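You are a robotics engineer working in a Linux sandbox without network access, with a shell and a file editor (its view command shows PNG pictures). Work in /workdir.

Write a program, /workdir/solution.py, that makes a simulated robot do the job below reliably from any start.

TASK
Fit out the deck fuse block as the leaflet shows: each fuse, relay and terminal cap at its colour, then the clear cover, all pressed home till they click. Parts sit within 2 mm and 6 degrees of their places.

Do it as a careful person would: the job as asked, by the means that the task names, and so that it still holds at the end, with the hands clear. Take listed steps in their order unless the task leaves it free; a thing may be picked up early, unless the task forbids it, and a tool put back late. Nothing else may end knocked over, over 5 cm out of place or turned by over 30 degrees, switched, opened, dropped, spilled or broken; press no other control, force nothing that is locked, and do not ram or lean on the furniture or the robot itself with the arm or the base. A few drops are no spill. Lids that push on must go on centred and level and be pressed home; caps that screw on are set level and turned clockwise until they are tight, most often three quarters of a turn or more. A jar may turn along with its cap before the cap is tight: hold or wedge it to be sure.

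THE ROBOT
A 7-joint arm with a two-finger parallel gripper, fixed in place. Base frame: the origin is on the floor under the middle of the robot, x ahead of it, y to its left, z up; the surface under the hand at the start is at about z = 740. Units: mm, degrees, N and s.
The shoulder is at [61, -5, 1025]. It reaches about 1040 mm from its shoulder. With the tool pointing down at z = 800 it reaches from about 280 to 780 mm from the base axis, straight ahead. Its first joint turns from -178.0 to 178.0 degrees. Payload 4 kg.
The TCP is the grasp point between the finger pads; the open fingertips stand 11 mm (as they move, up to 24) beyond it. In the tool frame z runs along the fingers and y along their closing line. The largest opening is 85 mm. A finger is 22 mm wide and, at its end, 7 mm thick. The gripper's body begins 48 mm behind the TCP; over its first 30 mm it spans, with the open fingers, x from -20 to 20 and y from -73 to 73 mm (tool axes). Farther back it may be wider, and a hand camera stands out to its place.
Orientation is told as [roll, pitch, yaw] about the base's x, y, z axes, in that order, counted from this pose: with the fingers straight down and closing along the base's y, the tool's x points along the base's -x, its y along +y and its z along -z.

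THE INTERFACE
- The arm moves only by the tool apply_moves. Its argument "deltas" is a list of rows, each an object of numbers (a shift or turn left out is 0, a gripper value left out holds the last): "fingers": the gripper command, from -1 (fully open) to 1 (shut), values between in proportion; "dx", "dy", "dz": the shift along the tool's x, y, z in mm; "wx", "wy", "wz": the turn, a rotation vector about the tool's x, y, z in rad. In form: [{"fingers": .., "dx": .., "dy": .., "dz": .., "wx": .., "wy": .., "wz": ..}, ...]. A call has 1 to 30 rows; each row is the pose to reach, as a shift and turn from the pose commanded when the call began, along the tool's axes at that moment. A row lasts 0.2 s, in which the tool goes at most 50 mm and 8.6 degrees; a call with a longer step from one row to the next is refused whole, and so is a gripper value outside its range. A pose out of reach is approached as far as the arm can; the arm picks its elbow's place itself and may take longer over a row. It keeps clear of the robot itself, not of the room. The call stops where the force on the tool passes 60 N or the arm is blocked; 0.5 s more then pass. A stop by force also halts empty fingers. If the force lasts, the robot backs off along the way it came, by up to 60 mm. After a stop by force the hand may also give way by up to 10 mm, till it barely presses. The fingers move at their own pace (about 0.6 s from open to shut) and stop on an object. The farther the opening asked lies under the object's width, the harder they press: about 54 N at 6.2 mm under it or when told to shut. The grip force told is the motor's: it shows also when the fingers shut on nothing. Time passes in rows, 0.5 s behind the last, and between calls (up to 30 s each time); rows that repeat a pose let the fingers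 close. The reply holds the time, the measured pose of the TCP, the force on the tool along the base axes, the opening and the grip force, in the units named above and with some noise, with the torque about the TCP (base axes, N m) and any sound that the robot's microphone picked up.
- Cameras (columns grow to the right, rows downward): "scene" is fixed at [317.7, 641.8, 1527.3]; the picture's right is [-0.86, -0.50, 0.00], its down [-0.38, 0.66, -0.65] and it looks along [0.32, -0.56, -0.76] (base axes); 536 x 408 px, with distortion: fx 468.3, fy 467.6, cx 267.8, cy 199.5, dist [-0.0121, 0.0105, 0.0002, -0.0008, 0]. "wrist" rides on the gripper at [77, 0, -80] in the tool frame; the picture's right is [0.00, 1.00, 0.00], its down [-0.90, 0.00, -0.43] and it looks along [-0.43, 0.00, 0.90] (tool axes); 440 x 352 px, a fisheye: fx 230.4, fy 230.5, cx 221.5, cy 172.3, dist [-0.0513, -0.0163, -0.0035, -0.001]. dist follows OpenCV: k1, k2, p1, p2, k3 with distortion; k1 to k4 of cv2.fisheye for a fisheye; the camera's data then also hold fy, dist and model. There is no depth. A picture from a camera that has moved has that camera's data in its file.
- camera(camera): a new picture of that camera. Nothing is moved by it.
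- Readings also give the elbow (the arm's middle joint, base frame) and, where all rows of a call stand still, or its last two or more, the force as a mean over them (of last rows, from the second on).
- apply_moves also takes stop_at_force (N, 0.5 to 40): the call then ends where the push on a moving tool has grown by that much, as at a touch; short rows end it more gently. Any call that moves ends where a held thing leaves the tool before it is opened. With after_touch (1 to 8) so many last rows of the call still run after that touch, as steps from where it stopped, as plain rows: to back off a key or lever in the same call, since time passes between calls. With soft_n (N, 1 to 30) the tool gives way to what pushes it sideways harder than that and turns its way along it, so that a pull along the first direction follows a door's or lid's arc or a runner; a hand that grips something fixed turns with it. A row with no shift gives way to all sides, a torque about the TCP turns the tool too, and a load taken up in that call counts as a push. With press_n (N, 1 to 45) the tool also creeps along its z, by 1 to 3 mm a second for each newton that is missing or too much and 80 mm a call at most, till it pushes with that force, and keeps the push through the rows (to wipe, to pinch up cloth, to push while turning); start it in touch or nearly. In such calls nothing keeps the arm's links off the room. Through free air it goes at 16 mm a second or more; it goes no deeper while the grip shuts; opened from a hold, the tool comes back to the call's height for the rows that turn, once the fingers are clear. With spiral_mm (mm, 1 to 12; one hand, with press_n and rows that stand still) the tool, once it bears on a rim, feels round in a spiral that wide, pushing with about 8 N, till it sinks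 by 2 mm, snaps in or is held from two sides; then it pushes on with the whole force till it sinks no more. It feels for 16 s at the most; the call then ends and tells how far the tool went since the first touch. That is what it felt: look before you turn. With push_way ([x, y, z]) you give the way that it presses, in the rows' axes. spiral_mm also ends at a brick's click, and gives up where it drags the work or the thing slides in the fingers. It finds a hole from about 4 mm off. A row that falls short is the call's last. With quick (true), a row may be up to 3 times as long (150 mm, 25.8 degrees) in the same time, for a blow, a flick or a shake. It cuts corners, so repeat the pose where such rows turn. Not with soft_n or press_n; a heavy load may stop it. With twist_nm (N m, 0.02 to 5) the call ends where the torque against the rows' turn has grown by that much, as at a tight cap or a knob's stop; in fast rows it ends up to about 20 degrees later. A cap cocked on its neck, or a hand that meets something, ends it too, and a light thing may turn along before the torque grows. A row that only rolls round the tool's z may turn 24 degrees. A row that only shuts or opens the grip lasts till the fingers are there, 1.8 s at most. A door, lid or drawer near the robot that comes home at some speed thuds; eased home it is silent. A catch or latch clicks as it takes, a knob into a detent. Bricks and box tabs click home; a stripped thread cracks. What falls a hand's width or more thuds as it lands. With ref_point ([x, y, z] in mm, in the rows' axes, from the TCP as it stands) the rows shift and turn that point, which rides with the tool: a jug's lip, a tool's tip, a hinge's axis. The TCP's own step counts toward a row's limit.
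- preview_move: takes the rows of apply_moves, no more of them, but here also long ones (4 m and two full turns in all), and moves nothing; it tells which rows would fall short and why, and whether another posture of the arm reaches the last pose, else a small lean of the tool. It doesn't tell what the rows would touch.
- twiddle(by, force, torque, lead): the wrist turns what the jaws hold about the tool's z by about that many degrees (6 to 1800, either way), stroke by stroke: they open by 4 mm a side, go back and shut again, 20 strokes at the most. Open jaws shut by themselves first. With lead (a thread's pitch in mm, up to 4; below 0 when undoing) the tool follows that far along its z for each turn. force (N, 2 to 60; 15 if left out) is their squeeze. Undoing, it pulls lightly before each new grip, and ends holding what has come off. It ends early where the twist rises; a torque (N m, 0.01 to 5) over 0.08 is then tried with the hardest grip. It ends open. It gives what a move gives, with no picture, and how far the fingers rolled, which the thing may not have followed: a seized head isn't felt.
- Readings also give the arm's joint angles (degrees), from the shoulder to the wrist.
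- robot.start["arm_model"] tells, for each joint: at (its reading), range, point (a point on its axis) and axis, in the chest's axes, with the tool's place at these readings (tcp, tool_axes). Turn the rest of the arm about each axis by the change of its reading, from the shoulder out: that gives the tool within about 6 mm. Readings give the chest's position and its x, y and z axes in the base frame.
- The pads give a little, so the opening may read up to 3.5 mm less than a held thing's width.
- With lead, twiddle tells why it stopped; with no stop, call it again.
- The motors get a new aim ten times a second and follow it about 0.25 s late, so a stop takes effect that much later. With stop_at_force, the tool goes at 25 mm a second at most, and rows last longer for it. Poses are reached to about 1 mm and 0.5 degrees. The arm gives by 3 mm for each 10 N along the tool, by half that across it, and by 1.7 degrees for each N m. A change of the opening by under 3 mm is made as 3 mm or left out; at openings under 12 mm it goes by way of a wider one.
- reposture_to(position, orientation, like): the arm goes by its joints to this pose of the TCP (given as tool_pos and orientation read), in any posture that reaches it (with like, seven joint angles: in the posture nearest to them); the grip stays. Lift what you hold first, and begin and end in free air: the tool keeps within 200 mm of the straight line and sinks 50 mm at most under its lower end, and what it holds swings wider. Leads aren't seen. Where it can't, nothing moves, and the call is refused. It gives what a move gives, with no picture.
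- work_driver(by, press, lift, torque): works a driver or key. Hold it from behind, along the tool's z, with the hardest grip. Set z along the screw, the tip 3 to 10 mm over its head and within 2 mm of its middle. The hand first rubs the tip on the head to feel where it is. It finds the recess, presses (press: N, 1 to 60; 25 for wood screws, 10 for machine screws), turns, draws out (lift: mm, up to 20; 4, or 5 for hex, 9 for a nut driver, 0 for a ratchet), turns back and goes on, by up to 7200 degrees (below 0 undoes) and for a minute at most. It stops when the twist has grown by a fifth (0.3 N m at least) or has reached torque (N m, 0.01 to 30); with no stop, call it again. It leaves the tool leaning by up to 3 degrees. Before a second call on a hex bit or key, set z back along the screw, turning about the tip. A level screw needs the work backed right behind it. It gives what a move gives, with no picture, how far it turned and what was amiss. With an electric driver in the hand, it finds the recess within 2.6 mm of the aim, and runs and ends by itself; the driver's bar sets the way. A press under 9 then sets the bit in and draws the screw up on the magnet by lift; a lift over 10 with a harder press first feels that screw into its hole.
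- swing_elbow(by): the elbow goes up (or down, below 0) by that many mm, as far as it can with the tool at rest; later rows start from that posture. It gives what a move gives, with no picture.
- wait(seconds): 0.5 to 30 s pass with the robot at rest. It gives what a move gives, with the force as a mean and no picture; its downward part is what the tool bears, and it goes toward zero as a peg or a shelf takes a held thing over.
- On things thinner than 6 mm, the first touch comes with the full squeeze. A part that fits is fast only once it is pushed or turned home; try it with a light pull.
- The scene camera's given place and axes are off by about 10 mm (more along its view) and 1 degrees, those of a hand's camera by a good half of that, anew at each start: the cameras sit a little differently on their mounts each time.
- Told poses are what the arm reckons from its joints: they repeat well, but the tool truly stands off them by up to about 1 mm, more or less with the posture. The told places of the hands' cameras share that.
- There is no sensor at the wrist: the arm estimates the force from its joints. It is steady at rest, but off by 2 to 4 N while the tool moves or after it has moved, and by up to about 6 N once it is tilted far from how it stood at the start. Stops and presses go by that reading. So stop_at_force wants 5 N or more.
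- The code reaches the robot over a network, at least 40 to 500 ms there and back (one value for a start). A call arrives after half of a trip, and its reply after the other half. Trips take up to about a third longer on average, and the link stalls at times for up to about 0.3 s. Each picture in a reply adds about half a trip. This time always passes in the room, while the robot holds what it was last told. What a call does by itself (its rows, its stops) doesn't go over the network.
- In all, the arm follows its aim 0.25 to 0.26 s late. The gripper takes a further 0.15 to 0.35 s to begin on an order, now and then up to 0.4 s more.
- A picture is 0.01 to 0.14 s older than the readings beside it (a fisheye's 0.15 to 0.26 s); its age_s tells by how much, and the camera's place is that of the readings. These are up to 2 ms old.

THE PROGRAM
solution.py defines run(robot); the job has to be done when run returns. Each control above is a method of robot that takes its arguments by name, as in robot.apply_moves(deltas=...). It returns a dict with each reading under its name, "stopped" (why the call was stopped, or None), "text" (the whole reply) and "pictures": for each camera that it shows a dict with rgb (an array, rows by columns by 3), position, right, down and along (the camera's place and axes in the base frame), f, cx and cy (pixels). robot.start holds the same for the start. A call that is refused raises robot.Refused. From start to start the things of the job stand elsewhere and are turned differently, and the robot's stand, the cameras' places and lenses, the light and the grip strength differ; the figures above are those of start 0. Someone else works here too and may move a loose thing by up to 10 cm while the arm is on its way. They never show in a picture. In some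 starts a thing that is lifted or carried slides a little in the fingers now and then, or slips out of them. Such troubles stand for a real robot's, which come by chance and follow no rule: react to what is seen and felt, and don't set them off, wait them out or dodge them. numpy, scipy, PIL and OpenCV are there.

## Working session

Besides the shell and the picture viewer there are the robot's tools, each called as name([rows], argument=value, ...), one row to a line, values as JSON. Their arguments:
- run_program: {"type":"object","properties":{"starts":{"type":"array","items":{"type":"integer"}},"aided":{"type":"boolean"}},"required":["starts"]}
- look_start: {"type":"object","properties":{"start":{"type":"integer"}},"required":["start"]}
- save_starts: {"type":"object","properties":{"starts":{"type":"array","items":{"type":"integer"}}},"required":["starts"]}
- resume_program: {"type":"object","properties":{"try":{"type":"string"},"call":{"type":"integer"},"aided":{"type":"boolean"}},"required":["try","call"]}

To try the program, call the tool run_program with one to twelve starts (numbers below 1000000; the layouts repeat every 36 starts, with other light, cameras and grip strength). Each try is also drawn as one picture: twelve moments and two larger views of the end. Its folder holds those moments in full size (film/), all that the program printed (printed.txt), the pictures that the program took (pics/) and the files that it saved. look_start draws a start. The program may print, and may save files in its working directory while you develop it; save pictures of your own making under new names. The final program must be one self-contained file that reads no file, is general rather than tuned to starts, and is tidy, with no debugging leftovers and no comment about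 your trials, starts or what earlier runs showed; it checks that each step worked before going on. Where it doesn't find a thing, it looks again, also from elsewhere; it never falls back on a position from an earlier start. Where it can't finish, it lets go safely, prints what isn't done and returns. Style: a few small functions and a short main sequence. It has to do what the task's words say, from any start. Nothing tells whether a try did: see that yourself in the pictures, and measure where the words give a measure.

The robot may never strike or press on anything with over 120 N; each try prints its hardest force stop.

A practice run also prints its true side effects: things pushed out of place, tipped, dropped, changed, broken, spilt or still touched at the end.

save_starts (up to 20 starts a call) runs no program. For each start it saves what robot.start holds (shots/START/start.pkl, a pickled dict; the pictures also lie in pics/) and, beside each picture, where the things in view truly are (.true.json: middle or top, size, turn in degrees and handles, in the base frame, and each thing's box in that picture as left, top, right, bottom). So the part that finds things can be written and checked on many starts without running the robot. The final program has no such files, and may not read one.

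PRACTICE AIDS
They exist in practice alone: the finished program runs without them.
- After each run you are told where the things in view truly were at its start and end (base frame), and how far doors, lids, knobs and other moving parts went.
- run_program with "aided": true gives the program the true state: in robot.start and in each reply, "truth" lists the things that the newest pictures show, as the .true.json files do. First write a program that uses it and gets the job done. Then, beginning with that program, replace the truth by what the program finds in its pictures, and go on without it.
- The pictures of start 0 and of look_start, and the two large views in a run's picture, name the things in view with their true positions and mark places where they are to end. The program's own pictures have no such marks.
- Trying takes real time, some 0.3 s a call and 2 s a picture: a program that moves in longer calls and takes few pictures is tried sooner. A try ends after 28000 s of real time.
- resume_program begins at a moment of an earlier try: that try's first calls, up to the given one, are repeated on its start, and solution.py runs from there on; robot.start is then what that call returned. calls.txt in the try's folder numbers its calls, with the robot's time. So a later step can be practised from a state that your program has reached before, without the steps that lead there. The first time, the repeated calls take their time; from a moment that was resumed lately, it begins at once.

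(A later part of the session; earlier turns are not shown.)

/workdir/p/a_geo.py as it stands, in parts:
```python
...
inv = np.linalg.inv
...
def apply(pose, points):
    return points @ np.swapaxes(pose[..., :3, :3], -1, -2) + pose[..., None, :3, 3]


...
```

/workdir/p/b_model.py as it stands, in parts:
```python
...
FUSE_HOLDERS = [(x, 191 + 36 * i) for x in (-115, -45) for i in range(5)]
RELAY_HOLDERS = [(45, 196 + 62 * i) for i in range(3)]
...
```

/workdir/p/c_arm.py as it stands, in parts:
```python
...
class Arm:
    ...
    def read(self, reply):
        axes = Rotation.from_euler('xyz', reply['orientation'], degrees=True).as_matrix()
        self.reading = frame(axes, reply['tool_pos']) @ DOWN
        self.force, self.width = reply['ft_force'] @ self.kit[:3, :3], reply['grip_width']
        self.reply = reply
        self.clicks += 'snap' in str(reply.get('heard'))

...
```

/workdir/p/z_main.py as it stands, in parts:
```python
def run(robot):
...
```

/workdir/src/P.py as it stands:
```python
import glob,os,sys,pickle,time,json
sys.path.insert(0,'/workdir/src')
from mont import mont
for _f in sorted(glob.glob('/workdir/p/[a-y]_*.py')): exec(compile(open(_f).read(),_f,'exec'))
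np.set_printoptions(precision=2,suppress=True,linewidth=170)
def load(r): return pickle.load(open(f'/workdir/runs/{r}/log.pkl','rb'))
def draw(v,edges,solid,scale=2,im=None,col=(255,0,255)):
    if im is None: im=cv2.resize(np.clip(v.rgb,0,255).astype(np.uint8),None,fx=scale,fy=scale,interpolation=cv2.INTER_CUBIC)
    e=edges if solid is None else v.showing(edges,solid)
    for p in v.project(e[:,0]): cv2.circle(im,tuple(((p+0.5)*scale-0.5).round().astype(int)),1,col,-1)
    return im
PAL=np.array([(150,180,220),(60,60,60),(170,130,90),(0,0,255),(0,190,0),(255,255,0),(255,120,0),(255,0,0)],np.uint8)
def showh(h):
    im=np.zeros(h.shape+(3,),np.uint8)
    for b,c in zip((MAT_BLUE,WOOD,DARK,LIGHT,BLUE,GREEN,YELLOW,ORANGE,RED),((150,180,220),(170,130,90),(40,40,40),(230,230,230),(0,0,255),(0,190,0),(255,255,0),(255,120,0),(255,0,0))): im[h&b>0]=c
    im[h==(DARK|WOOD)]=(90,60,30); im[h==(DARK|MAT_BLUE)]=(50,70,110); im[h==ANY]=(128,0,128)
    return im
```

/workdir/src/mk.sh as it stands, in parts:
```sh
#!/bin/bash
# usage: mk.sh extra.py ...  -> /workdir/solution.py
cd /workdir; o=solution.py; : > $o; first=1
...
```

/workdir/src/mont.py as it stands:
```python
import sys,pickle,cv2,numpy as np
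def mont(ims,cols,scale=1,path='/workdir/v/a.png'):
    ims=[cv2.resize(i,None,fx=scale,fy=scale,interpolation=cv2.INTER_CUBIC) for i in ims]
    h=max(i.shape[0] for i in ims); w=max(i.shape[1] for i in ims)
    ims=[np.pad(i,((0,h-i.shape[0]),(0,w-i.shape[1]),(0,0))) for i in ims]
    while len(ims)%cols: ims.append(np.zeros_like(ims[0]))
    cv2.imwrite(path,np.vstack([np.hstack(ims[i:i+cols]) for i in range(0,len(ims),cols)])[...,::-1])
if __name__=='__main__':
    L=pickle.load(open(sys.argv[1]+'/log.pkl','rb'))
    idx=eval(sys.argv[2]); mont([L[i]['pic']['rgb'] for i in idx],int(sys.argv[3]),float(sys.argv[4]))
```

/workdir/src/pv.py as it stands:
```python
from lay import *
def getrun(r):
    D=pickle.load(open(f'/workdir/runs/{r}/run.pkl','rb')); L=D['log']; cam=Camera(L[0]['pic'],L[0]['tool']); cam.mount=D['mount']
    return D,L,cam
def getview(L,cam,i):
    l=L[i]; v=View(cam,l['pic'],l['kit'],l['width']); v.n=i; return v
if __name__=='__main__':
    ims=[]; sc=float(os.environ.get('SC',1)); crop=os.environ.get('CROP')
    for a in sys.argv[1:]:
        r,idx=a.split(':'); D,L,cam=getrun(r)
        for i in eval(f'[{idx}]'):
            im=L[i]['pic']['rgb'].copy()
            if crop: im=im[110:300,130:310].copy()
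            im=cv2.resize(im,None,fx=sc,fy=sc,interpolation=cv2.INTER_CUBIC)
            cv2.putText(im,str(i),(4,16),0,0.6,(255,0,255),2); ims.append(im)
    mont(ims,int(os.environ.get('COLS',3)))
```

```bash
cd /workdir/src; cat > t32.py <<'E'
from pv import *
r=sys.argv[1]; key=sys.argv[2]
D,L,cam=getrun(r)
last={}
for i,l in enumerate(L):
    if not l['truth']: continue
    T=l['truth']
    if i==6: print(T[0])
    for t in T:
        if key in t['name'] or 'fuse block' in t['name'] and 'cover' not in t['name']:
            v=np.array(t.get('middle',t.get('top')))
            k=t['name']
            if k not in last or np.abs(last[k]-v).max()>1.5:
                print(i,round(l['t']),k,v,t.get('size'),t.get('turn'), apply(inv(l['kit']),v[None])[0].round(1)); last[k]=v
E
OMP_NUM_THREADS=1 python t32.py 018_start9 'black relay' | head -60; cd /workdir/src; SC=1.3 COLS=3 python pv.py 018_start9:20,22,72,73,74,75
```

```text
{'name': 'blue maxi fuse', 'centre': [467.0, 82.0, 753.0], 'size': [9.0, 29.0, 34.0], 'yaw': -108.0, 'tilt': 90, 'foot_top_z': [749.0, 758.0]}
```

View /workdir/v/a.png

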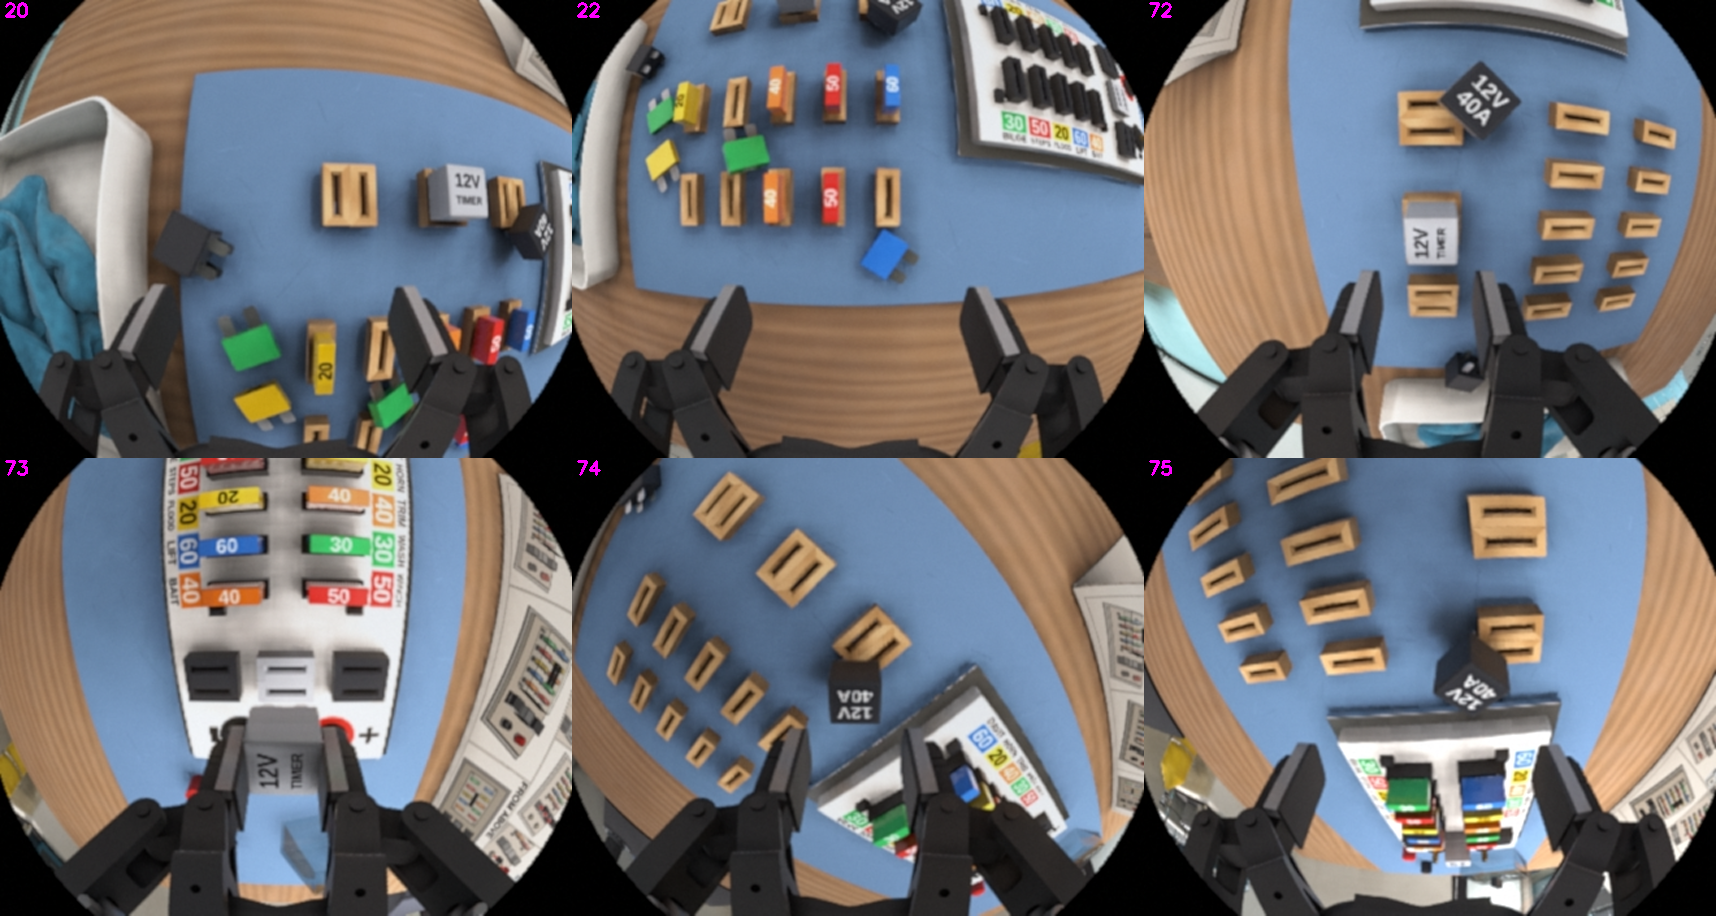

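```bash
cd /workdir/src; cat > t32.py <<'E'
from pv import *
r=sys.argv[1]; keys=sys.argv[2].split(',')
D,L,cam=getrun(r)
last=[]
for i,l in enumerate(L):
    if not l['truth']: continue
    for t in l['truth']:
        if any(k in t['name'] for k in keys):
            v=np.array(t['centre'])
            if not any(n==t['name'] and np.abs(w-v).max()<1.5 for n,w in last[-4:]):
                print(i,round(l['t']),t['name'],v,t.get('size'),t.get('yaw'),t.get('tilt'),t.get('foot_top_z'), apply(inv(l['kit']),v[None])[0].round(1)); last.append((t['name'],v))
E
python - <<'E'
import pickle
D=pickle.load(open('/workdir/runs/018_start9/run.pkl','rb'))
print(sorted({t['name'] for l in D['log'] if l['truth'] for t in l['truth']}))
E
OMP_NUM_THREADS=1 python t32.py 018_start9 'relay,deck fuse block' | head -60
```

```text
['black plug-in relay', 'black terminal cap', 'blue maxi fuse', 'clear fuse cover', 'green maxi fuse', 'grey plug-in relay', 'orange maxi fuse', 'red maxi fuse', 'red terminal cap', 'yellow maxi fuse']
0 8 black plug-in relay [640. 299. 763.] [28.0, 28.0, 36.0] 4.0 90 [749.0, 777.0] [640. 299. 763.]
0 8 grey plug-in relay [670. 153. 769.] [28.0, 28.0, 36.0] -90.0 0 [751.0, 787.0] [670. 153. 769.]
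0 8 black plug-in relay [648.  82. 770.] [28.0, 28.0, 36.0] 136.0 0 [752.0, 788.0] [648.  82. 770.]
73 691 grey plug-in relay [ 626. -159.  848.] [28.0, 28.0, 36.0] 90.0 1 [830.0, 866.0] [ -0.8 -54.2  73.4]
74 709 grey plug-in relay [ 625. -160.  794.] [28.0, 28.0, 36.0] 90.0 1 [775.0, 812.0] [ -1.3 -56.1  19.4]
75 731 black plug-in relay [505. 242. 763.] [28.0, 28.0, 36.0] 13.0 90 [749.0, 777.0] [-122.6  345.8  -11.5]
75 731 grey plug-in relay [ 553. -215.  794.] [28.0, 28.0, 36.0] 98.0 1 [775.0, 812.0] [ -73.1 -111.1   19.5]
75 731 black plug-in relay [542.  27. 771.] [28.0, 28.0, 36.0] 143.0 5 [751.0, 790.0] [-84.9 130.9  -3.5]
88 802 black plug-in relay [570. 274. 758.] [28.0, 28.0, 36.0] 70.0 180 [740.0, 776.0] [-57.7 378.  -16.5]
88 802 grey plug-in relay [ 575. -277.  794.] [28.0, 28.0, 36.0] 92.0 0 [776.0, 812.0] [ -50.9 -173.    19.5]
88 802 black plug-in relay [604. -35. 771.] [28.0, 28.0, 36.0] 135.0 14 [750.0, 792.0] [-22.7  69.1  -3.5]
```

```bash
cd /workdir/src; OMP_NUM_THREADS=1 python t32.py 018_start5 'relay' | head -60;  SC=1.2 COLS=3 python pv.py 018_start5:70,77,82,83,88,95
```

```text
0 8 black plug-in relay [670. 165. 769.] [28.0, 28.0, 36.0] -90.0 0 [751.0, 787.0] [670. 165. 769.]
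0 8 grey plug-in relay [708. 102. 763.] [28.0, 28.0, 36.0] 7.0 90 [749.0, 777.0] [708. 102. 763.]
0 8 black plug-in relay [670.  41. 769.] [28.0, 28.0, 36.0] -90.0 0 [751.0, 787.0] [670.  41. 769.]
63 669 grey plug-in relay [ 480. -121.  817.] [28.0, 28.0, 36.0] 9.0 90 [803.0, 832.0] [-144.9   34.3   44.5]
64 679 grey plug-in relay [ 480. -121.  763.] [28.0, 28.0, 36.0] -1.0 90 [749.0, 777.0] [-144.9   34.2   -9.4]
65 686 black plug-in relay [670. 165. 769.] [28.0, 28.0, 36.0] -90.0 0 [751.0, 787.0] [ 45.  319.6  -4. ]
66 701 grey plug-in relay [670. 102. 823.] [28.0, 28.0, 36.0] -90.0 0 [805.0, 842.0] [ 44.9 257.4  50.5]
66 701 black plug-in relay [670.  41. 769.] [28.0, 28.0, 36.0] -90.0 0 [751.0, 787.0] [ 44.9 196.4  -3.5]
67 714 grey plug-in relay [670. 102. 769.] [28.0, 28.0, 36.0] -90.0 0 [751.0, 787.0] [ 44.8 256.9  -3.9]
68 734 grey plug-in relay [ 625. -211.  848.] [28.0, 28.0, 36.0] 90.0 0 [830.0, 866.0] [  0.3 -55.6  75.3]
69 758 black plug-in relay [670. 165. 769.] [28.0, 28.0, 36.0] -90.0 0 [751.0, 787.0] [ 44.6 320.7  -4. ]
69 758 grey plug-in relay [ 625. -210.  794.] [28.0, 28.0, 36.0] 90.0 1 [776.0, 812.0] [ -0.4 -54.3  21. ]
69 758 black plug-in relay [670.  41. 769.] [28.0, 28.0, 36.0] -90.0 0 [751.0, 787.0] [ 44.6 196.7  -4. ]
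70 772 black plug-in relay [ 671. -212.  847.] [28.0, 28.0, 36.0] -90.0 0 [829.0, 865.0] [ 46.1 -56.6  74.5]
71 827 black plug-in relay [ 479. -116.  821.] [28.0, 28.0, 36.0] -160.0 0 [803.0, 839.0] [-146.1   39.3   48.6]
72 842 black plug-in relay [670. 165. 769.] [28.0, 28.0, 36.0] -90.0 0 [751.0, 787.0] [ 44.8 319.7  -4.1]
72 842 grey plug-in relay [ 625. -210.  794.] [28.0, 28.0, 36.0] 90.0 1 [776.0, 812.0] [ -0.6 -55.2  20.9]
72 842 black plug-in relay [ 480. -115.  767.] [28.0, 28.0, 36.0] -160.0 0 [749.0, 785.0] [-145.5   39.9   -6.1]
82 912 black plug-in relay [ 580. -212.  848.] [28.0, 28.0, 36.0] -90.0 1 [830.0, 867.0] [-45.2 -56.4  75.4]
83 958 black plug-in relay [ 579. -210.  794.] [28.0, 28.0, 36.0] -90.0 1 [775.0, 812.0] [-46.5 -54.9  20.9]
88 989 black plug-in relay [ 669. -210.  844.] [28.0, 28.0, 36.0] -89.0 4 [825.0, 863.0] [ 43.5 -54.   71.4]
88 989 grey plug-in relay [ 692. -209.  794.] [28.0, 28.0, 36.0] 94.0 1 [776.0, 812.0] [ 66.5 -53.   21.4]
88 989 black plug-in relay [ 480. -115.  767.] [28.0, 28.0, 36.0] -160.0 0 [749.0, 785.0] [-145.4   41.2   -5.6]
89 999 black plug-in relay [ 484. -186.  823.] [28.0, 28.0, 36.0] -121.0 4 [804.0, 842.0] [-141.3  -30.3   50.5]
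90 1013 black plug-in relay [ 480. -184.  767.] [28.0, 28.0, 36.0] -121.0 0 [749.0, 785.0] [-145.3  -28.3   -5.6]
95 1044 black plug-in relay [ 674. -211.  851.] [28.0, 28.0, 36.0] -90.0 1 [832.0, 869.0] [ 48.3 -55.1  78.5]
95 1044 grey plug-in relay [ 692. -209.  793.] [28.0, 28.0, 36.0] 94.0 0 [775.0, 811.0] [ 66.3 -53.1  20.5]
95 1044 black plug-in relay [ 480. -115.  767.] [28.0, 28.0, 36.0] -160.0 0 [749.0, 785.0] [-145.6   41.1   -5.5]
96 1055 black plug-in relay [ 481. -186.  823.] [28.0, 28.0, 36.0] -162.0 0 [805.0, 841.0] [-144.3  -30.2   50.5]
97 1070 black plug-in relay [ 480. -185.  767.] [28.0, 28.0, 36.0] -162.0 0 [749.0, 785.0] [-145.3  -29.2   -5.5]
102 1102 black plug-in relay [ 579. -211.  848.] [28.0, 28.0, 36.0] -180.0 1 [830.0, 866.0] [-46.4 -55.3  75.5]
102 1102 grey plug-in relay [ 692. -209.  793.] [28.0, 28.0, 36.0] 94.0 0 [775.0, 811.0] [ 66.6 -53.4  20.5]
102 1102 black plug-in relay [ 480. -115.  767.] [28.0, 28.0, 36.0] -160.0 0 [749.0, 785.0] [-145.3   40.8   -5.5]
103 1133 black plug-in relay [ 579. -211.  767.] [28.0, 28.0, 36.0] 179.0 0 [749.0, 785.0] [-46.4 -55.3  -5.5]
104 1146 black plug-in relay [ 671. -210.  848.] [28.0, 28.0, 36.0] -180.0 1 [829.0, 866.0] [ 45.2 -54.   75.5]
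105 1158 black plug-in relay [481. -48. 834.] [28.0, 28.0, 36.0] -71.0 2 [815.0, 853.0] [-144.8  107.3   61. ]
106 1170 grey plug-in relay [ 692. -209.  793.] [28.0, 28.0, 36.0] 94.0 0 [775.0, 811.0] [ 66.4 -53.5  20.4]
106 1170 black plug-in relay [495. -77. 763.] [28.0, 28.0, 36.0] 180.0 90 [749.0, 777.0] [-130.4   78.8   -9.6]
107 1174 black plug-in relay [ 579. -211.  767.] [28.0, 28.0, 36.0] 179.0 0 [749.0, 785.0] [-46.7 -55.7  -5.4]
112 1207 black plug-in relay [ 481. -121.  817.] [28.0, 28.0, 36.0] 90.0 78 [800.0, 835.0] [-144.4   34.7   44.5]
113 1216 black plug-in relay [ 480. -119.  763.] [28.0, 28.0, 36.0] 179.0 90 [749.0, 777.0] [-145.4   36.7   -9.5]
114 1220 grey plug-in relay [ 692. -209.  793.] [28.0, 28.0, 36.0] 94.0 0 [775.0, 811.0] [ 66.5 -53.6  20.5]
115 1238 black plug-in relay [671. 164. 824.] [28.0, 28.0, 36.0] 90.0 0 [806.0, 842.0] [ 45.8 319.7  51.7]
116 1253 black plug-in relay [ 579. -211.  767.] [28.0, 28.0, 36.0] 179.0 0 [749.0, 785.0] [-46.5 -55.3  -5.6]
116 1253 black plug-in relay [670. 164. 769.] [28.0, 28.0, 36.0] 90.0 0 [751.0, 787.0] [ 44.8 319.7  -3.6]
117 1266 black plug-in relay [ 672. -211.  848.] [28.0, 28.0, 36.0] 90.0 0 [830.0, 866.0] [ 46.3 -55.1  75.6]
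118 1278 grey plug-in relay [ 693. -209.  793.] [28.0, 28.0, 36.0] 94.0 0 [775.0, 811.0] [ 67.4 -53.4  20.5]
118 1278 black plug-in relay [ 479. -118.  823.] [28.0, 28.0, 36.0] -180.0 1 [804.0, 841.0] [-146.4   37.9   50.5]
119 1290 black plug-in relay [ 579. -211.  767.] [28.0, 28.0, 36.0] 179.0 0 [749.0, 785.0] [-46.6 -55.3  -5.5]
119 1290 black plug-in relay [ 480. -116.  767.] [28.0, 28.0, 36.0] -180.0 0 [749.0, 785.0] [-145.4   39.9   -5.5]
124 1320 black plug-in relay [ 671. -211.  848.] [28.0, 28.0, 36.0] -180.0 0 [830.0, 866.0] [ 45.2 -55.2  75.4]
125 1332 grey plug-in relay [ 693. -209.  793.] [28.0, 28.0, 36.0] 94.0 0 [775.0, 811.0] [ 67.4 -53.4  20.5]
125 1332 black plug-in relay [ 480. -116.  822.] [28.0, 28.0, 36.0] -82.0 2 [804.0, 841.0] [-145.5   39.9   49.5]
126 1344 black plug-in relay [ 579. -211.  767.] [28.0, 28.0, 36.0] 179.0 0 [749.0, 785.0] [-46.6 -55.2  -5.5]
126 1344 black plug-in relay [ 480. -116.  767.] [28.0, 28.0, 36.0] -82.0 0 [749.0, 785.0] [-145.5   39.9   -5.5]
131 1374 black plug-in relay [ 672. -210.  847.] [28.0, 28.0, 36.0] -90.0 2 [829.0, 866.0] [ 46.1 -54.1  74.4]
132 1386 grey plug-in relay [ 693. -209.  793.] [28.0, 28.0, 36.0] 94.0 0 [775.0, 811.0] [ 67.5 -53.3  20.5]
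132 1386 black plug-in relay [483. -45. 844.] [28.0, 28.0, 36.0] -169.0 4 [825.0, 863.0] [-142.2  111.1   71.5]
133 1401 black plug-in relay [ 580. -211.  767.] [28.0, 28.0, 36.0] 179.0 0 [749.0, 785.0] [-45.7 -55.2  -5.5]
133 1401 black plug-in relay [481. -45. 767.] [28.0, 28.0, 36.0] -170.0 0 [749.0, 785.0] [-144.5  111.    -5.5]Exception ignored on flushing sys.stdout:
BrokenPipeError: [Errno 32] Broken pipe
```

View /workdir/v/a.png

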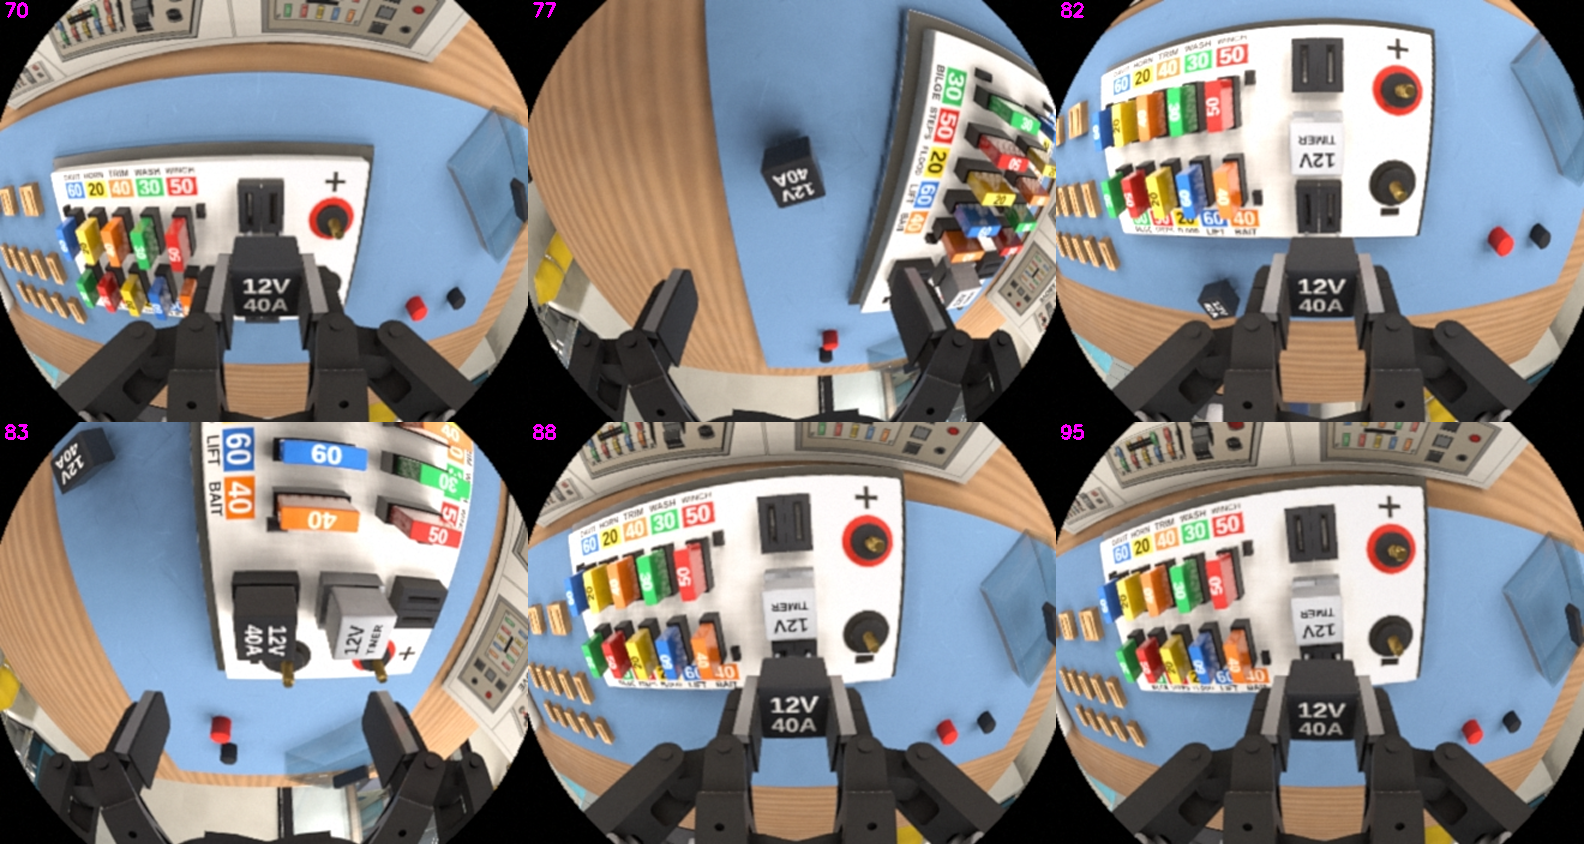

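```bash
cd /workdir; ls shots | tr '\n' ' '; ls shots/9 shots/9/pics; cat > src/t33.py <<'E'
from P import *
for s in sorted(map(int,os.listdir('/workdir/shots'))):
    T=[]
    for f in glob.glob(f'/workdir/shots/{s}/pics/*scene*.true.json'):
        J=json.load(open(f)); T=J if isinstance(J,list) else J.get('things',J)
    blk=[t for t in T if t['name']=='deck fuse block']
    if not blk: print(s,'no block',[t['name'] for t in T][:3]); continue
    b=np.array(blk[0]['centre'])*(1,1,0)
    out=[]
    for t in T:
        if 'relay' in t['name'] or 'maxi' in t['name']:
            p=np.array(t['centre'])-b
            H=np.array(RELAY_HOLDERS if 'relay' in t['name'] else FUSE_HOLDERS)
            d=np.linalg.norm(H-p[:2],axis=1).min()
            tilt=t.get('tilt',0)
            if not (d<2 and tilt<3) and not (abs(tilt-90)<2 and t['foot_top_z'][0]<750) and not (tilt>178 and t['foot_top_z'][0]<750):
                out.append(f"{t['name'].split()[0][:3]}{t['name'].split()[-1][0].upper()}({p[0]:.0f},{p[1]:.0f}) y{t['yaw']:.0f} t{tilt} z{t['foot_top_z'][0]:.0f}")
    print(s,'; '.join(out))
E
cd src; python t33.py; grep -n -i 'snap' /workdir/runs/018_start5/calls.txt | tail -4 | cut -c1-250; sed -n 1,5p /workdir/runs/018_start9/calls.txt | cut -c1-200; grep -n -i 'blocked' /workdir/runs/018_start9/calls.txt | cut -c1-200
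```

```text
0 1 10 11 12 13 14 15 16 17 18 19 2 20 21 22 23 24 25 26 27 28 29 3 30 31 32 33 34 35 4 5 6 7 8 9 shots/9:
pics
start.pkl

shots/9/pics:
000_scene.json
000_scene.png
000_scene.true.json
000_wrist.json
000_wrist.png
000_wrist.true.json
0 no block ['blue maxi fuse', 'blue maxi fuse', 'yellow maxi fuse']
1 no block ['blue maxi fuse', 'blue maxi fuse', 'yellow maxi fuse']
2 no block ['blue maxi fuse', 'blue maxi fuse', 'yellow maxi fuse']
3 no block ['blue maxi fuse', 'blue maxi fuse', 'yellow maxi fuse']
4 no block ['blue maxi fuse', 'blue maxi fuse', 'yellow maxi fuse']
5 no block ['blue maxi fuse', 'blue maxi fuse', 'yellow maxi fuse']
6 no block ['blue maxi fuse', 'blue maxi fuse', 'yellow maxi fuse']
7 no block ['blue maxi fuse', 'blue maxi fuse', 'yellow maxi fuse']
8 no block ['blue maxi fuse', 'blue maxi fuse', 'yellow maxi fuse']
9 no block ['blue maxi fuse', 'blue maxi fuse', 'yellow maxi fuse']
10 no block ['blue maxi fuse', 'blue maxi fuse', 'yellow maxi fuse']
11 no block ['blue maxi fuse', 'blue maxi fuse', 'yellow maxi fuse']
12 no block ['blue maxi fuse', 'blue maxi fuse', 'yellow maxi fuse']
13 no block ['blue maxi fuse', 'blue maxi fuse', 'yellow maxi fuse']
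14 no block ['blue maxi fuse', 'blue maxi fuse', 'yellow maxi fuse']
15 no block ['blue maxi fuse', 'blue maxi fuse', 'yellow maxi fuse']
16 no block ['blue maxi fuse', 'blue maxi fuse', 'yellow maxi fuse']
17 no block ['blue maxi fuse', 'blue maxi fuse', 'yellow maxi fuse']
18 no block ['blue maxi fuse', 'blue maxi fuse', 'yellow maxi fuse']
19 no block ['blue maxi fuse', 'blue maxi fuse', 'yellow maxi fuse']
20 no block ['blue maxi fuse', 'blue maxi fuse', 'yellow maxi fuse']
21 no block ['blue maxi fuse', 'blue maxi fuse', 'yellow maxi fuse']
22 no block ['blue maxi fuse', 'blue maxi fuse', 'yellow maxi fuse']
23 no block ['blue maxi fuse', 'blue maxi fuse', 'yellow maxi fuse']
24 no block ['blue maxi fuse', 'blue maxi fuse', 'yellow maxi fuse']
25 no block ['blue maxi fuse', 'blue maxi fuse', 'yellow maxi fuse']
26 no block ['blue maxi fuse', 'blue maxi fuse', 'yellow maxi fuse']
27 no block ['blue maxi fuse', 'blue maxi fuse', 'yellow maxi fuse']
28 no block ['blue maxi fuse', 'blue maxi fuse', 'yellow maxi fuse']
29 no block ['blue maxi fuse', 'blue maxi fuse', 'yellow maxi fuse']
30 no block ['blue maxi fuse', 'blue maxi fuse', 'yellow maxi fuse']
31 no block ['blue maxi fuse', 'blue maxi fuse', 'yellow maxi fuse']
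32 no block ['blue maxi fuse', 'blue maxi fuse', 'yellow maxi fuse']
33 no block ['blue maxi fuse', 'blue maxi fuse', 'yellow maxi fuse']
34 no block ['blue maxi fuse', 'blue maxi fuse', 'yellow maxi fuse']
35 no block ['blue maxi fuse', 'blue maxi fuse', 'yellow maxi fuse']
1 7.7 s reposture_to
2 7.8 s camera
3 9.9 s apply_moves
4 10.1 s camera
5 11.7 s apply_moves
```

```bash
cd /workdir; python -c "
import json
J=json.load(open('shots/9/pics/000_scene.true.json'))
for t in (J if isinstance(J,list) else J['things']): print(t)
" | cut -c1-200 | tail -12; awk '$2>700 && $2<735' runs/018_start9/calls.txt
```

```text
{'name': 'orange maxi fuse', 'centre': [510.0, 158.0, 767.0], 'size': [9.0, 29.0, 34.0], 'yaw': -90.0, 'tilt': 0, 'foot_top_z': [750.0, 784.0], 'box': [218, 292, 235, 309]}
{'name': 'orange maxi fuse', 'centre': [580.0, 158.0, 767.0], 'size': [9.0, 29.0, 34.0], 'yaw': -90.0, 'tilt': 0, 'foot_top_z': [750.0, 784.0], 'box': [182, 278, 200, 293]}
{'name': 'green maxi fuse', 'centre': [545.0, 185.0, 761.0], 'size': [9.0, 29.0, 34.0], 'yaw': 124.0, 'tilt': 82, 'foot_top_z': [747.0, 775.0], 'box': [190, 302, 213, 315]}
{'name': 'green maxi fuse', 'centre': [588.0, 272.0, 753.0], 'size': [9.0, 29.0, 34.0], 'yaw': 19.0, 'tilt': 90, 'foot_top_z': [749.0, 758.0], 'box': [140, 334, 164, 353]}
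{'name': 'red maxi fuse', 'centre': [510.0, 122.0, 767.0], 'size': [9.0, 29.0, 34.0], 'yaw': -90.0, 'tilt': 0, 'foot_top_z': [750.0, 784.0], 'box': [227, 277, 245, 292]}
{'name': 'red maxi fuse', 'centre': [580.0, 122.0, 767.0], 'size': [9.0, 29.0, 34.0], 'yaw': -90.0, 'tilt': 0, 'foot_top_z': [750.0, 784.0], 'box': [193, 262, 210, 278]}
{'name': 'black plug-in relay', 'centre': [640.0, 299.0, 763.0], 'size': [28.0, 28.0, 36.0], 'yaw': 4.0, 'tilt': 90, 'foot_top_z': [749.0, 777.0], 'box': [99, 329, 128, 357]}
{'name': 'grey plug-in relay', 'centre': [670.0, 153.0, 769.0], 'size': [28.0, 28.0, 36.0], 'yaw': -90.0, 'tilt': 0, 'foot_top_z': [751.0, 787.0], 'box': [138, 253, 161, 277]}
{'name': 'black plug-in relay', 'centre': [648.0, 82.0, 770.0], 'size': [28.0, 28.0, 36.0], 'yaw': 136.0, 'tilt': 0, 'foot_top_z': [752.0, 788.0], 'box': [171, 230, 190, 252]}
{'name': 'red terminal cap', 'centre': [541.0, -287.0, 761.0], 'size': [22.0, 22.0, 25.0], 'yaw': -57.0, 'tilt': 0, 'foot_top_z': [749.0, 774.0], 'box': [302, 140, 313, 153]}
{'name': 'black terminal cap', 'centre': [553.0, -391.0, 761.0], 'size': [22.0, 22.0, 25.0], 'yaw': -85.0, 'tilt': 0, 'foot_top_z': [749.0, 774.0], 'box': [315, 114, 324, 126]}
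{'name': 'clear fuse cover', 'centre': [685.0, -395.0, 780.0], 'size': [139.0, 98.0, 62.0], 'yaw': -72.0, 'tilt': 0, 'foot_top_z': [749.0, 811.0], 'box': [247, 79, 287, 127]}
378 701.2 s apply_moves
379 702.9 s apply_moves
380 704.1 s apply_moves
381 706.4 s apply_moves
382 708.9 s apply_moves
383 709.1 s camera
384 711.2 s apply_moves
385 712.5 s apply_moves
386 714.8 s apply_moves
387 716.2 s apply_moves
388 718.1 s apply_moves
389 720.0 s apply_moves
390 722.8 s apply_moves
391 724.7 s apply_moves
392 726.2 s apply_moves
393 727.9 s apply_moves
394 730.9 s apply_moves
395 731.1 s camera
396 734.9 s apply_moves
```

```bash
cd /workdir/src; python - <<'E'
import re
s=open('t33.py').read()
s=s.replace("""    blk=[t for t in T if t['name']=='deck fuse block']
    if not blk: print(s,'no block',[t['name'] for t in T][:3]); continue
    b=np.array(blk[0]['centre'])*(1,1,0)
""","""    up=[(np.array(t['centre'][:2]),np.array(RELAY_HOLDERS if 'relay' in t['name'] else FUSE_HOLDERS)) for t in T if t.get('tilt')==0 and ('relay' in t['name'] or 'maxi' in t['name'])]
    c=[p-h for p,H in up for h in H]
    b=np.r_[max(c,key=lambda b:sum(np.linalg.norm(H+b-p,axis=1).min()<2 for p,H in up)+(620<b[0]<730)),0]
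""").replace("print(s,","print(s,b[:2],")
open('t33.py','w').write(s)
E
python t33.py
```

```text
0 [675.  45.] bluF(-95,198) y-117 t7 z748
1 [ 625. -155.] 
2 [ 675. -155.] redF(-125,182) y-90 t4 z750
3 [ 625. -255.] 
4 [675. -55.] 
5 [ 625. -155.] 
6 [ 625. -255.] greF(-25,354) y-108 t109 z749
7 [ 625. -205.] 
8 [ 625. -155.] greF(-48,315) y90 t47 z746
9 [ 625. -105.] greF(-80,290) y124 t82 z747; blaR(23,187) y136 t0 z752
10 [ 675. -155.] 
11 [ 625. -255.] yelF(-84,423) y90 t111 z740; redF(-149,212) y104 t87 z748
12 [ 625. -155.] greR(51,291) y90 t42 z745
13 [ 625. -155.] 
14 [ 725. -105.] bluF(-54,209) y51 t0 z750; oraF(-45,265) y-90 t8 z750; redF(-40,246) y90 t41 z746
15 [ 675. -105.] 
16 [ 625. -155.] oraF(-103,249) y-90 t52 z745
17 [ 675. -255.] 
18 [ 625. -105.] greF(-65,319) y-89 t48 z746
19 [ 625. -155.] 
20 [ 625. -255.] oraF(-58,279) y-90 t47 z746
21 [ 675. -205.] 
22 [675. -55.] 
23 [725. -55.] bluF(-35,210) y90 t41 z746; redF(-45,229) y-90 t8 z750
24 [ 625. -105.] 
25 [675. -55.] 
26 [ 675. -255.] 
27 [ 625. -169.] 
28 [ 675. -155.] 
29 [ 675. -255.] bluF(-79,189) y-1 t62 z745
30 [ 625. -105.] yelF(-113,315) y-90 t47 z746
31 [ 625. -105.] 
32 [675. -55.] oraF(-81,291) y2 t62 z745
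33 [ 625. -205.] redF(-102,207) y90 t47 z746
34 [ 625. -105.] oraF(-80,309) y-15 t68 z744; oraF(-45,265) y-90 t8 z750; redF(-21,243) y74 t39 z746
35 [ 625. -105.] yelF(-112,319) y-131 t0 z750; yelF(-45,337) y-90 t8 z750; greF(-57,318) y-91 t41 z746
```

```bash
cd /workdir; cp solution.py src/sol_018.py; cat > solution.py <<'E'
import numpy as np
from scipy.spatial.transform import Rotation
def run(robot):
    def show(tag,r):
        print(tag,np.round(r['tool_pos'],1),np.round(r['orientation'],1),'F',np.round(r['ft_force']),'T',np.round(r['ft_torque'],2),r['grip_width'],(r['stopped'] or '')[:50],r.get('heard') or '')
    show('start',robot.start)
    def mv(tag,rows,**k):
        r=robot.apply_moves(deltas=[dict(fingers=1,**x) for x in rows],**k); show(tag,r); return r
    mv('pull',[dict(dz=-3),dict(dz=-6),dict(dz=-9),dict(dz=-9),dict(dz=-9)])
    for ax in ('wz','wx','wy'):
        for a in (8,):
            t=np.radians(a)
            mv(ax+'+',[{ax:t}]*3)
            mv(ax+'-',[{ax:-t},{ax:-2*t},{ax:-2*t},{ax:-2*t}])
            mv(ax+'0',[{ax:t}]*3)
    mv('pull',[dict(dz=-3),dict(dz=-3),dict(dz=-3)])
    for a in (16,):
        t=np.radians(a); ax='wz'
        mv(ax+'+',[{ax:t/2}]+[{ax:t}]*3)
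        mv(ax+'-',[{ax:-t/2},{ax:-t},{ax:-1.5*t},{ax:-2*t},{ax:-2*t},{ax:-2*t}])
        mv(ax+'0',[{ax:t/2}]+[{ax:t}]*3)
E
```

```text
(no output)
```

resume_program(try="018_start9", call=387, aided=true)

```text
start 9: the program ran to its end; ended at 736 s after 14 calls; force stops 0; side effects: fb relay2 is still touched; picture: runs/019_start9/film.png
truly, at the start (base frame, mm): blue maxi fuse middle [467.0, 82.0, 753.0], turned -108.0 degrees; blue maxi fuse middle [580.0, 86.0, 767.0], turned -90.0 degrees; yellow maxi fuse middle [537.0, 261.0, 753.0], turned -144.0 degrees; yellow maxi fuse middle [580.0, 230.0, 767.0], turned -90.0 degrees; orange maxi fuse middle [510.0, 158.0, 767.0], turned -90.0 degrees; orange maxi fuse middle [580.0, 158.0, 767.0], turned -90.0 degrees; green maxi fuse middle [545.0, 185.0, 761.0], turned 124.0 degrees; green maxi fuse middle [588.0, 272.0, 753.0], turned 19.0 degrees; red maxi fuse middle [510.0, 122.0, 767.0], turned -90.0 degrees; red maxi fuse middle [580.0, 122.0, 767.0], turned -90.0 degrees; black plug-in relay middle [640.0, 299.0, 763.0], turned 4.0 degrees; grey plug-in relay middle [670.0, 153.0, 769.0], turned -90.0 degrees; black plug-in relay middle [648.0, 82.0, 770.0], turned 136.0 degrees; red terminal cap middle [541.0, -287.0, 761.0], turned -57.0 degrees; black terminal cap middle [553.0, -391.0, 761.0], turned -85.0 degrees; clear fuse cover middle [685.0, -395.0, 780.0], turned -72.0 degrees
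truly, at the end (base frame, mm): blue maxi fuse middle [651.0, -5.0, 792.0], turned -90.0 degrees; blue maxi fuse middle [599.0, -80.0, 791.0], turned -90.0 degrees; yellow maxi fuse middle [651.0, -30.0, 791.0], turned -90.0 degrees; yellow maxi fuse middle [599.0, -55.0, 791.0], turned 90.0 degrees; orange maxi fuse middle [651.0, -55.0, 791.0], turned -90.0 degrees; orange maxi fuse middle [599.0, -105.0, 792.0], turned -90.0 degrees; green maxi fuse middle [651.0, -80.0, 791.0], turned -90.0 degrees; green maxi fuse middle [599.0, -5.0, 791.0], turned -90.0 degrees; red maxi fuse middle [599.0, -30.0, 791.0], turned -90.0 degrees; red maxi fuse middle [651.0, -105.0, 791.0], turned -90.0 degrees; black plug-in relay middle [640.0, 299.0, 763.0], turned 3.0 degrees; grey plug-in relay middle [625.0, -160.0, 794.0], turned 90.0 degrees; black plug-in relay middle [648.0, 82.0, 772.0], turned 136.0 degrees; red terminal cap middle [541.0, -287.0, 761.0], turned -57.0 degrees; black terminal cap middle [553.0, -391.0, 761.0], turned -85.0 degrees; clear fuse cover middle [685.0, -395.0, 780.0], turned -72.0 degrees
start [649.4  81.3 796.9] [  -0.6    0.6 -133.4] F [ 3. -2.  0.] T [ 0.26  0.37 -0.01] 28.1  
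pull [649.5  81.3 797. ] [  -0.7    0.4 -133.3] F [  9.  -1. -14.] T [ 0.27  0.25 -0.01] 28.1  
wz+ [649.2  82.5 797. ] [  -0.6    0.3 -139.9] F [ 10.  -1. -14.] T [0.31 0.31 0.96] 28.1  
wz- [649.   80.5 797.3] [  -0.2    0.4 -127.7] F [  7.  -1. -12.] T [ 0.15  0.21 -1.08] 28.1  
wz0 [649.2  81.6 797.6] [  -0.5    0.4 -133.6] F [  8.  -2. -14.] T [ 0.28  0.24 -0.24] 28.1  
wx+ [651.   80.  798.7] [  -5.9    0.2 -133.7] F [  7.  -2. -15.] T [-0.66 -0.55 -0.13] 28.8  
wx- [647.3  83.6 799.9] [   5.1    0.2 -133.7] F [ 6. -0. -8.] T [ 1.17  1.24 -0.2 ] 28.4  
wx0 [649.3  81.6 800.9] [   0.5    0.2 -133.8] F [ 4. -1. -9.] T [-0.13  0.   -0.28] 28.1  
wy+ [646.2  77.9 799.7] [  -0.4    7.6 -133.9] F [-0. -6. -9.] T [-0.26  0.2   0.07] 28.1  
wy- [652.3  85.4 801.7] [   0.    -6.4 -133.6] F [  8.   3. -12.] T [ 0.28 -0.33 -0.04] 28.1  
wy0 [649.2  81.5 801.3] [  -0.3    0.4 -133.9] F [ 4. -2. -8.] T [ 0.12  0.17 -0.15] 28.1  
pull [649.3  81.6 801.4] [  -0.3    0.4 -134. ] F [  6.  -2. -12.] T [ 0.11  0.16 -0.15] 28.1  
wz+ [649.9  83.  802.1] [  -0.8    0.4 -146.2] F [  7.  -4. -13.] T [0.72 0.15 1.69] 28.4  
wz- [649.3  79.5 802.2] [   0.3    0.  -119.7] F [  3.  -4. -12.] T [-0.07 -0.15 -1.47] 28.1  
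wz0 [648.9  81.7 802.6] [  -0.5    0.4 -133.7] F [  4.  -0. -11.] T [ 0.13  0.2  -0.17] 28.1
```

```bash
cd /workdir; cat > src/jam.py <<'E'
import numpy as np
def run(robot):
    S={}
    def show(tag,r):
        S['r']=r
        print(tag,np.round(r['tool_pos'],1),np.round(r['orientation']),'F',np.round(r['ft_force']),'T',np.round(r['ft_torque'],1),r['grip_width'],(r['stopped'] or '')[:50],r.get('heard') or '')
    def truth():
        T=robot.camera(camera='scene')['truth']
        print('   ',[(t['centre'],t['yaw'],t['tilt']) for t in T if 'relay' in t['name']][1:])
    def mv(tag,rows,**k):
        r=robot.apply_moves(deltas=[dict(fingers=1,**x) for x in rows],**k); show(tag,r); return r
    def pull(F):
        d=float(np.clip((F+S['r']['ft_force'][2])/1.5,-5,10))
        r=robot.apply_moves(deltas=[dict(fingers=1,dz=-d*k) for k in (.5,1,1)]); S['r']=r
    show('start',robot.start)
    EXP
E
cat > src/jx.sh <<'E'
python - "$1" <<'P'
import sys
open('/workdir/solution.py','w').write(open('/workdir/src/jam.py').read().replace('EXP',sys.argv[1].strip()))
P
E
bash src/jx.sh "
    t=np.radians(8)
    for i in range(7):
        pull(15)
        mv('wx',[dict(wx=t*k) for k in (1,1.5,1.5,.5,-.5,-1.5,-1.5,-.5,.5,1.5,1.5,.5,-.5,-1.5,-1.5,-.5,0,0)])
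        truth()
"
```

```text
(no output)
```

resume_program(try="018_start9", call=387, aided=true)

```text
start 9: the program ran to its end; ended at 754 s after 21 calls; force stops 0; side effects: none; picture: runs/020_start9/film.png
truly, at the start (base frame, mm): blue maxi fuse middle [467.0, 82.0, 753.0], turned -108.0 degrees; blue maxi fuse middle [580.0, 86.0, 767.0], turned -90.0 degrees; yellow maxi fuse middle [537.0, 261.0, 753.0], turned -144.0 degrees; yellow maxi fuse middle [580.0, 230.0, 767.0], turned -90.0 degrees; orange maxi fuse middle [510.0, 158.0, 767.0], turned -90.0 degrees; orange maxi fuse middle [580.0, 158.0, 767.0], turned -90.0 degrees; green maxi fuse middle [545.0, 185.0, 761.0], turned 124.0 degrees; green maxi fuse middle [588.0, 272.0, 753.0], turned 19.0 degrees; red maxi fuse middle [510.0, 122.0, 767.0], turned -90.0 degrees; red maxi fuse middle [580.0, 122.0, 767.0], turned -90.0 degrees; black plug-in relay middle [640.0, 299.0, 763.0], turned 4.0 degrees; grey plug-in relay middle [670.0, 153.0, 769.0], turned -90.0 degrees; black plug-in relay middle [648.0, 82.0, 770.0], turned 136.0 degrees; red terminal cap middle [541.0, -287.0, 761.0], turned -57.0 degrees; black terminal cap middle [553.0, -391.0, 761.0], turned -85.0 degrees; clear fuse cover middle [685.0, -395.0, 780.0], turned -72.0 degrees
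truly, at the end (base frame, mm): blue maxi fuse middle [650.0, -5.0, 792.0], turned -90.0 degrees; blue maxi fuse middle [598.0, -80.0, 791.0], turned -90.0 degrees; yellow maxi fuse middle [650.0, -30.0, 791.0], turned -90.0 degrees; yellow maxi fuse middle [599.0, -55.0, 791.0], turned 90.0 degrees; orange maxi fuse middle [650.0, -55.0, 791.0], turned -90.0 degrees; orange maxi fuse middle [599.0, -105.0, 792.0], turned -90.0 degrees; green maxi fuse middle [651.0, -80.0, 791.0], turned -90.0 degrees; green maxi fuse middle [598.0, -5.0, 791.0], turned -90.0 degrees; red maxi fuse middle [599.0, -30.0, 791.0], turned -90.0 degrees; red maxi fuse middle [651.0, -105.0, 791.0], turned -90.0 degrees; black plug-in relay middle [639.0, 299.0, 763.0], turned 4.0 degrees; grey plug-in relay middle [625.0, -160.0, 794.0], turned 90.0 degrees; black plug-in relay middle [646.0, 81.0, 770.0], turned 136.0 degrees; red terminal cap middle [541.0, -287.0, 761.0], turned -57.0 degrees; black terminal cap middle [553.0, -391.0, 761.0], turned -84.0 degrees; clear fuse cover middle [685.0, -394.0, 780.0], turned -72.0 degrees
start [649.4  81.3 796.9] [  -1.    1. -133.] F [ 3. -2.  0.] T [ 0.3  0.4 -0. ] 28.1  
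wx [649.4  81.5 807. ] [   1.    0. -134.] F [ 0. -2. -2.] T [-0.2 -0.1 -0.1] 28.1  
    [([625.0, -160.0, 794.0], 90.0, 1), ([648.0, 81.0, 770.0], 137.0, 4)]
wx [648.1  80.6 814.6] [  -9.    0. -133.] F [ 0. -1. -0.] T [0.1 0.1 0.1] 0.0 stopped in row 4: the held thing left the tool; th 
    [([625.0, -160.0, 794.0], 90.0, 1), ([646.0, 81.0, 770.0], 136.0, 4)]
wx [648.8  79.5 824.2] [  -9.    1. -133.] F [-0. -1. -1.] T [ 0.1  0.1 -0.2] 0.0  
    [([625.0, -160.0, 794.0], 90.0, 1), ([646.0, 81.0, 770.0], 136.0, 4)]
wx [650.1  78.2 833.2] [  -9.    0. -133.] F [ 1.  2. -1.] T [-0.2  0.2 -0. ] 0.0  
    [([625.0, -160.0, 794.0], 90.0, 1), ([646.0, 81.0, 770.0], 136.0, 4)]
wx [651.3  77.2 842.3] [  -9.    0. -134.] F [-1. -1. -2.] T [ 0.2 -0.2 -0.2] 0.0  
    [([625.0, -160.0, 794.0], 90.0, 1), ([646.0, 81.0, 770.0], 136.0, 4)]
wx [651.8  76.  851.6] [  -9.    1. -133.] F [ 0. -1. -1.] T [ 0.2  0.2 -0. ] 0.0  
    [([625.0, -160.0, 794.0], 90.0, 1), ([646.0, 81.0, 770.0], 136.0, 4)]
wx [653.1  75.3 860.8] [  -9.    1. -133.] F [0. 0. 0.] T [-0.   0.1  0.1] 0.0  
    [([625.0, -160.0, 794.0], 90.0, 1), ([646.0, 81.0, 770.0], 136.0, 4)]
```

```bash
cd /workdir; bash src/jx.sh "
    t=np.radians(8)
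    for k in (1,1,1,1,-2,-2,-1,-1,-1,-1,2,2):
        mv('wz',[dict(wz=t*k*j) for j in (.5,1,1,1)])
        truth()
"
```

```text
(no output)
```

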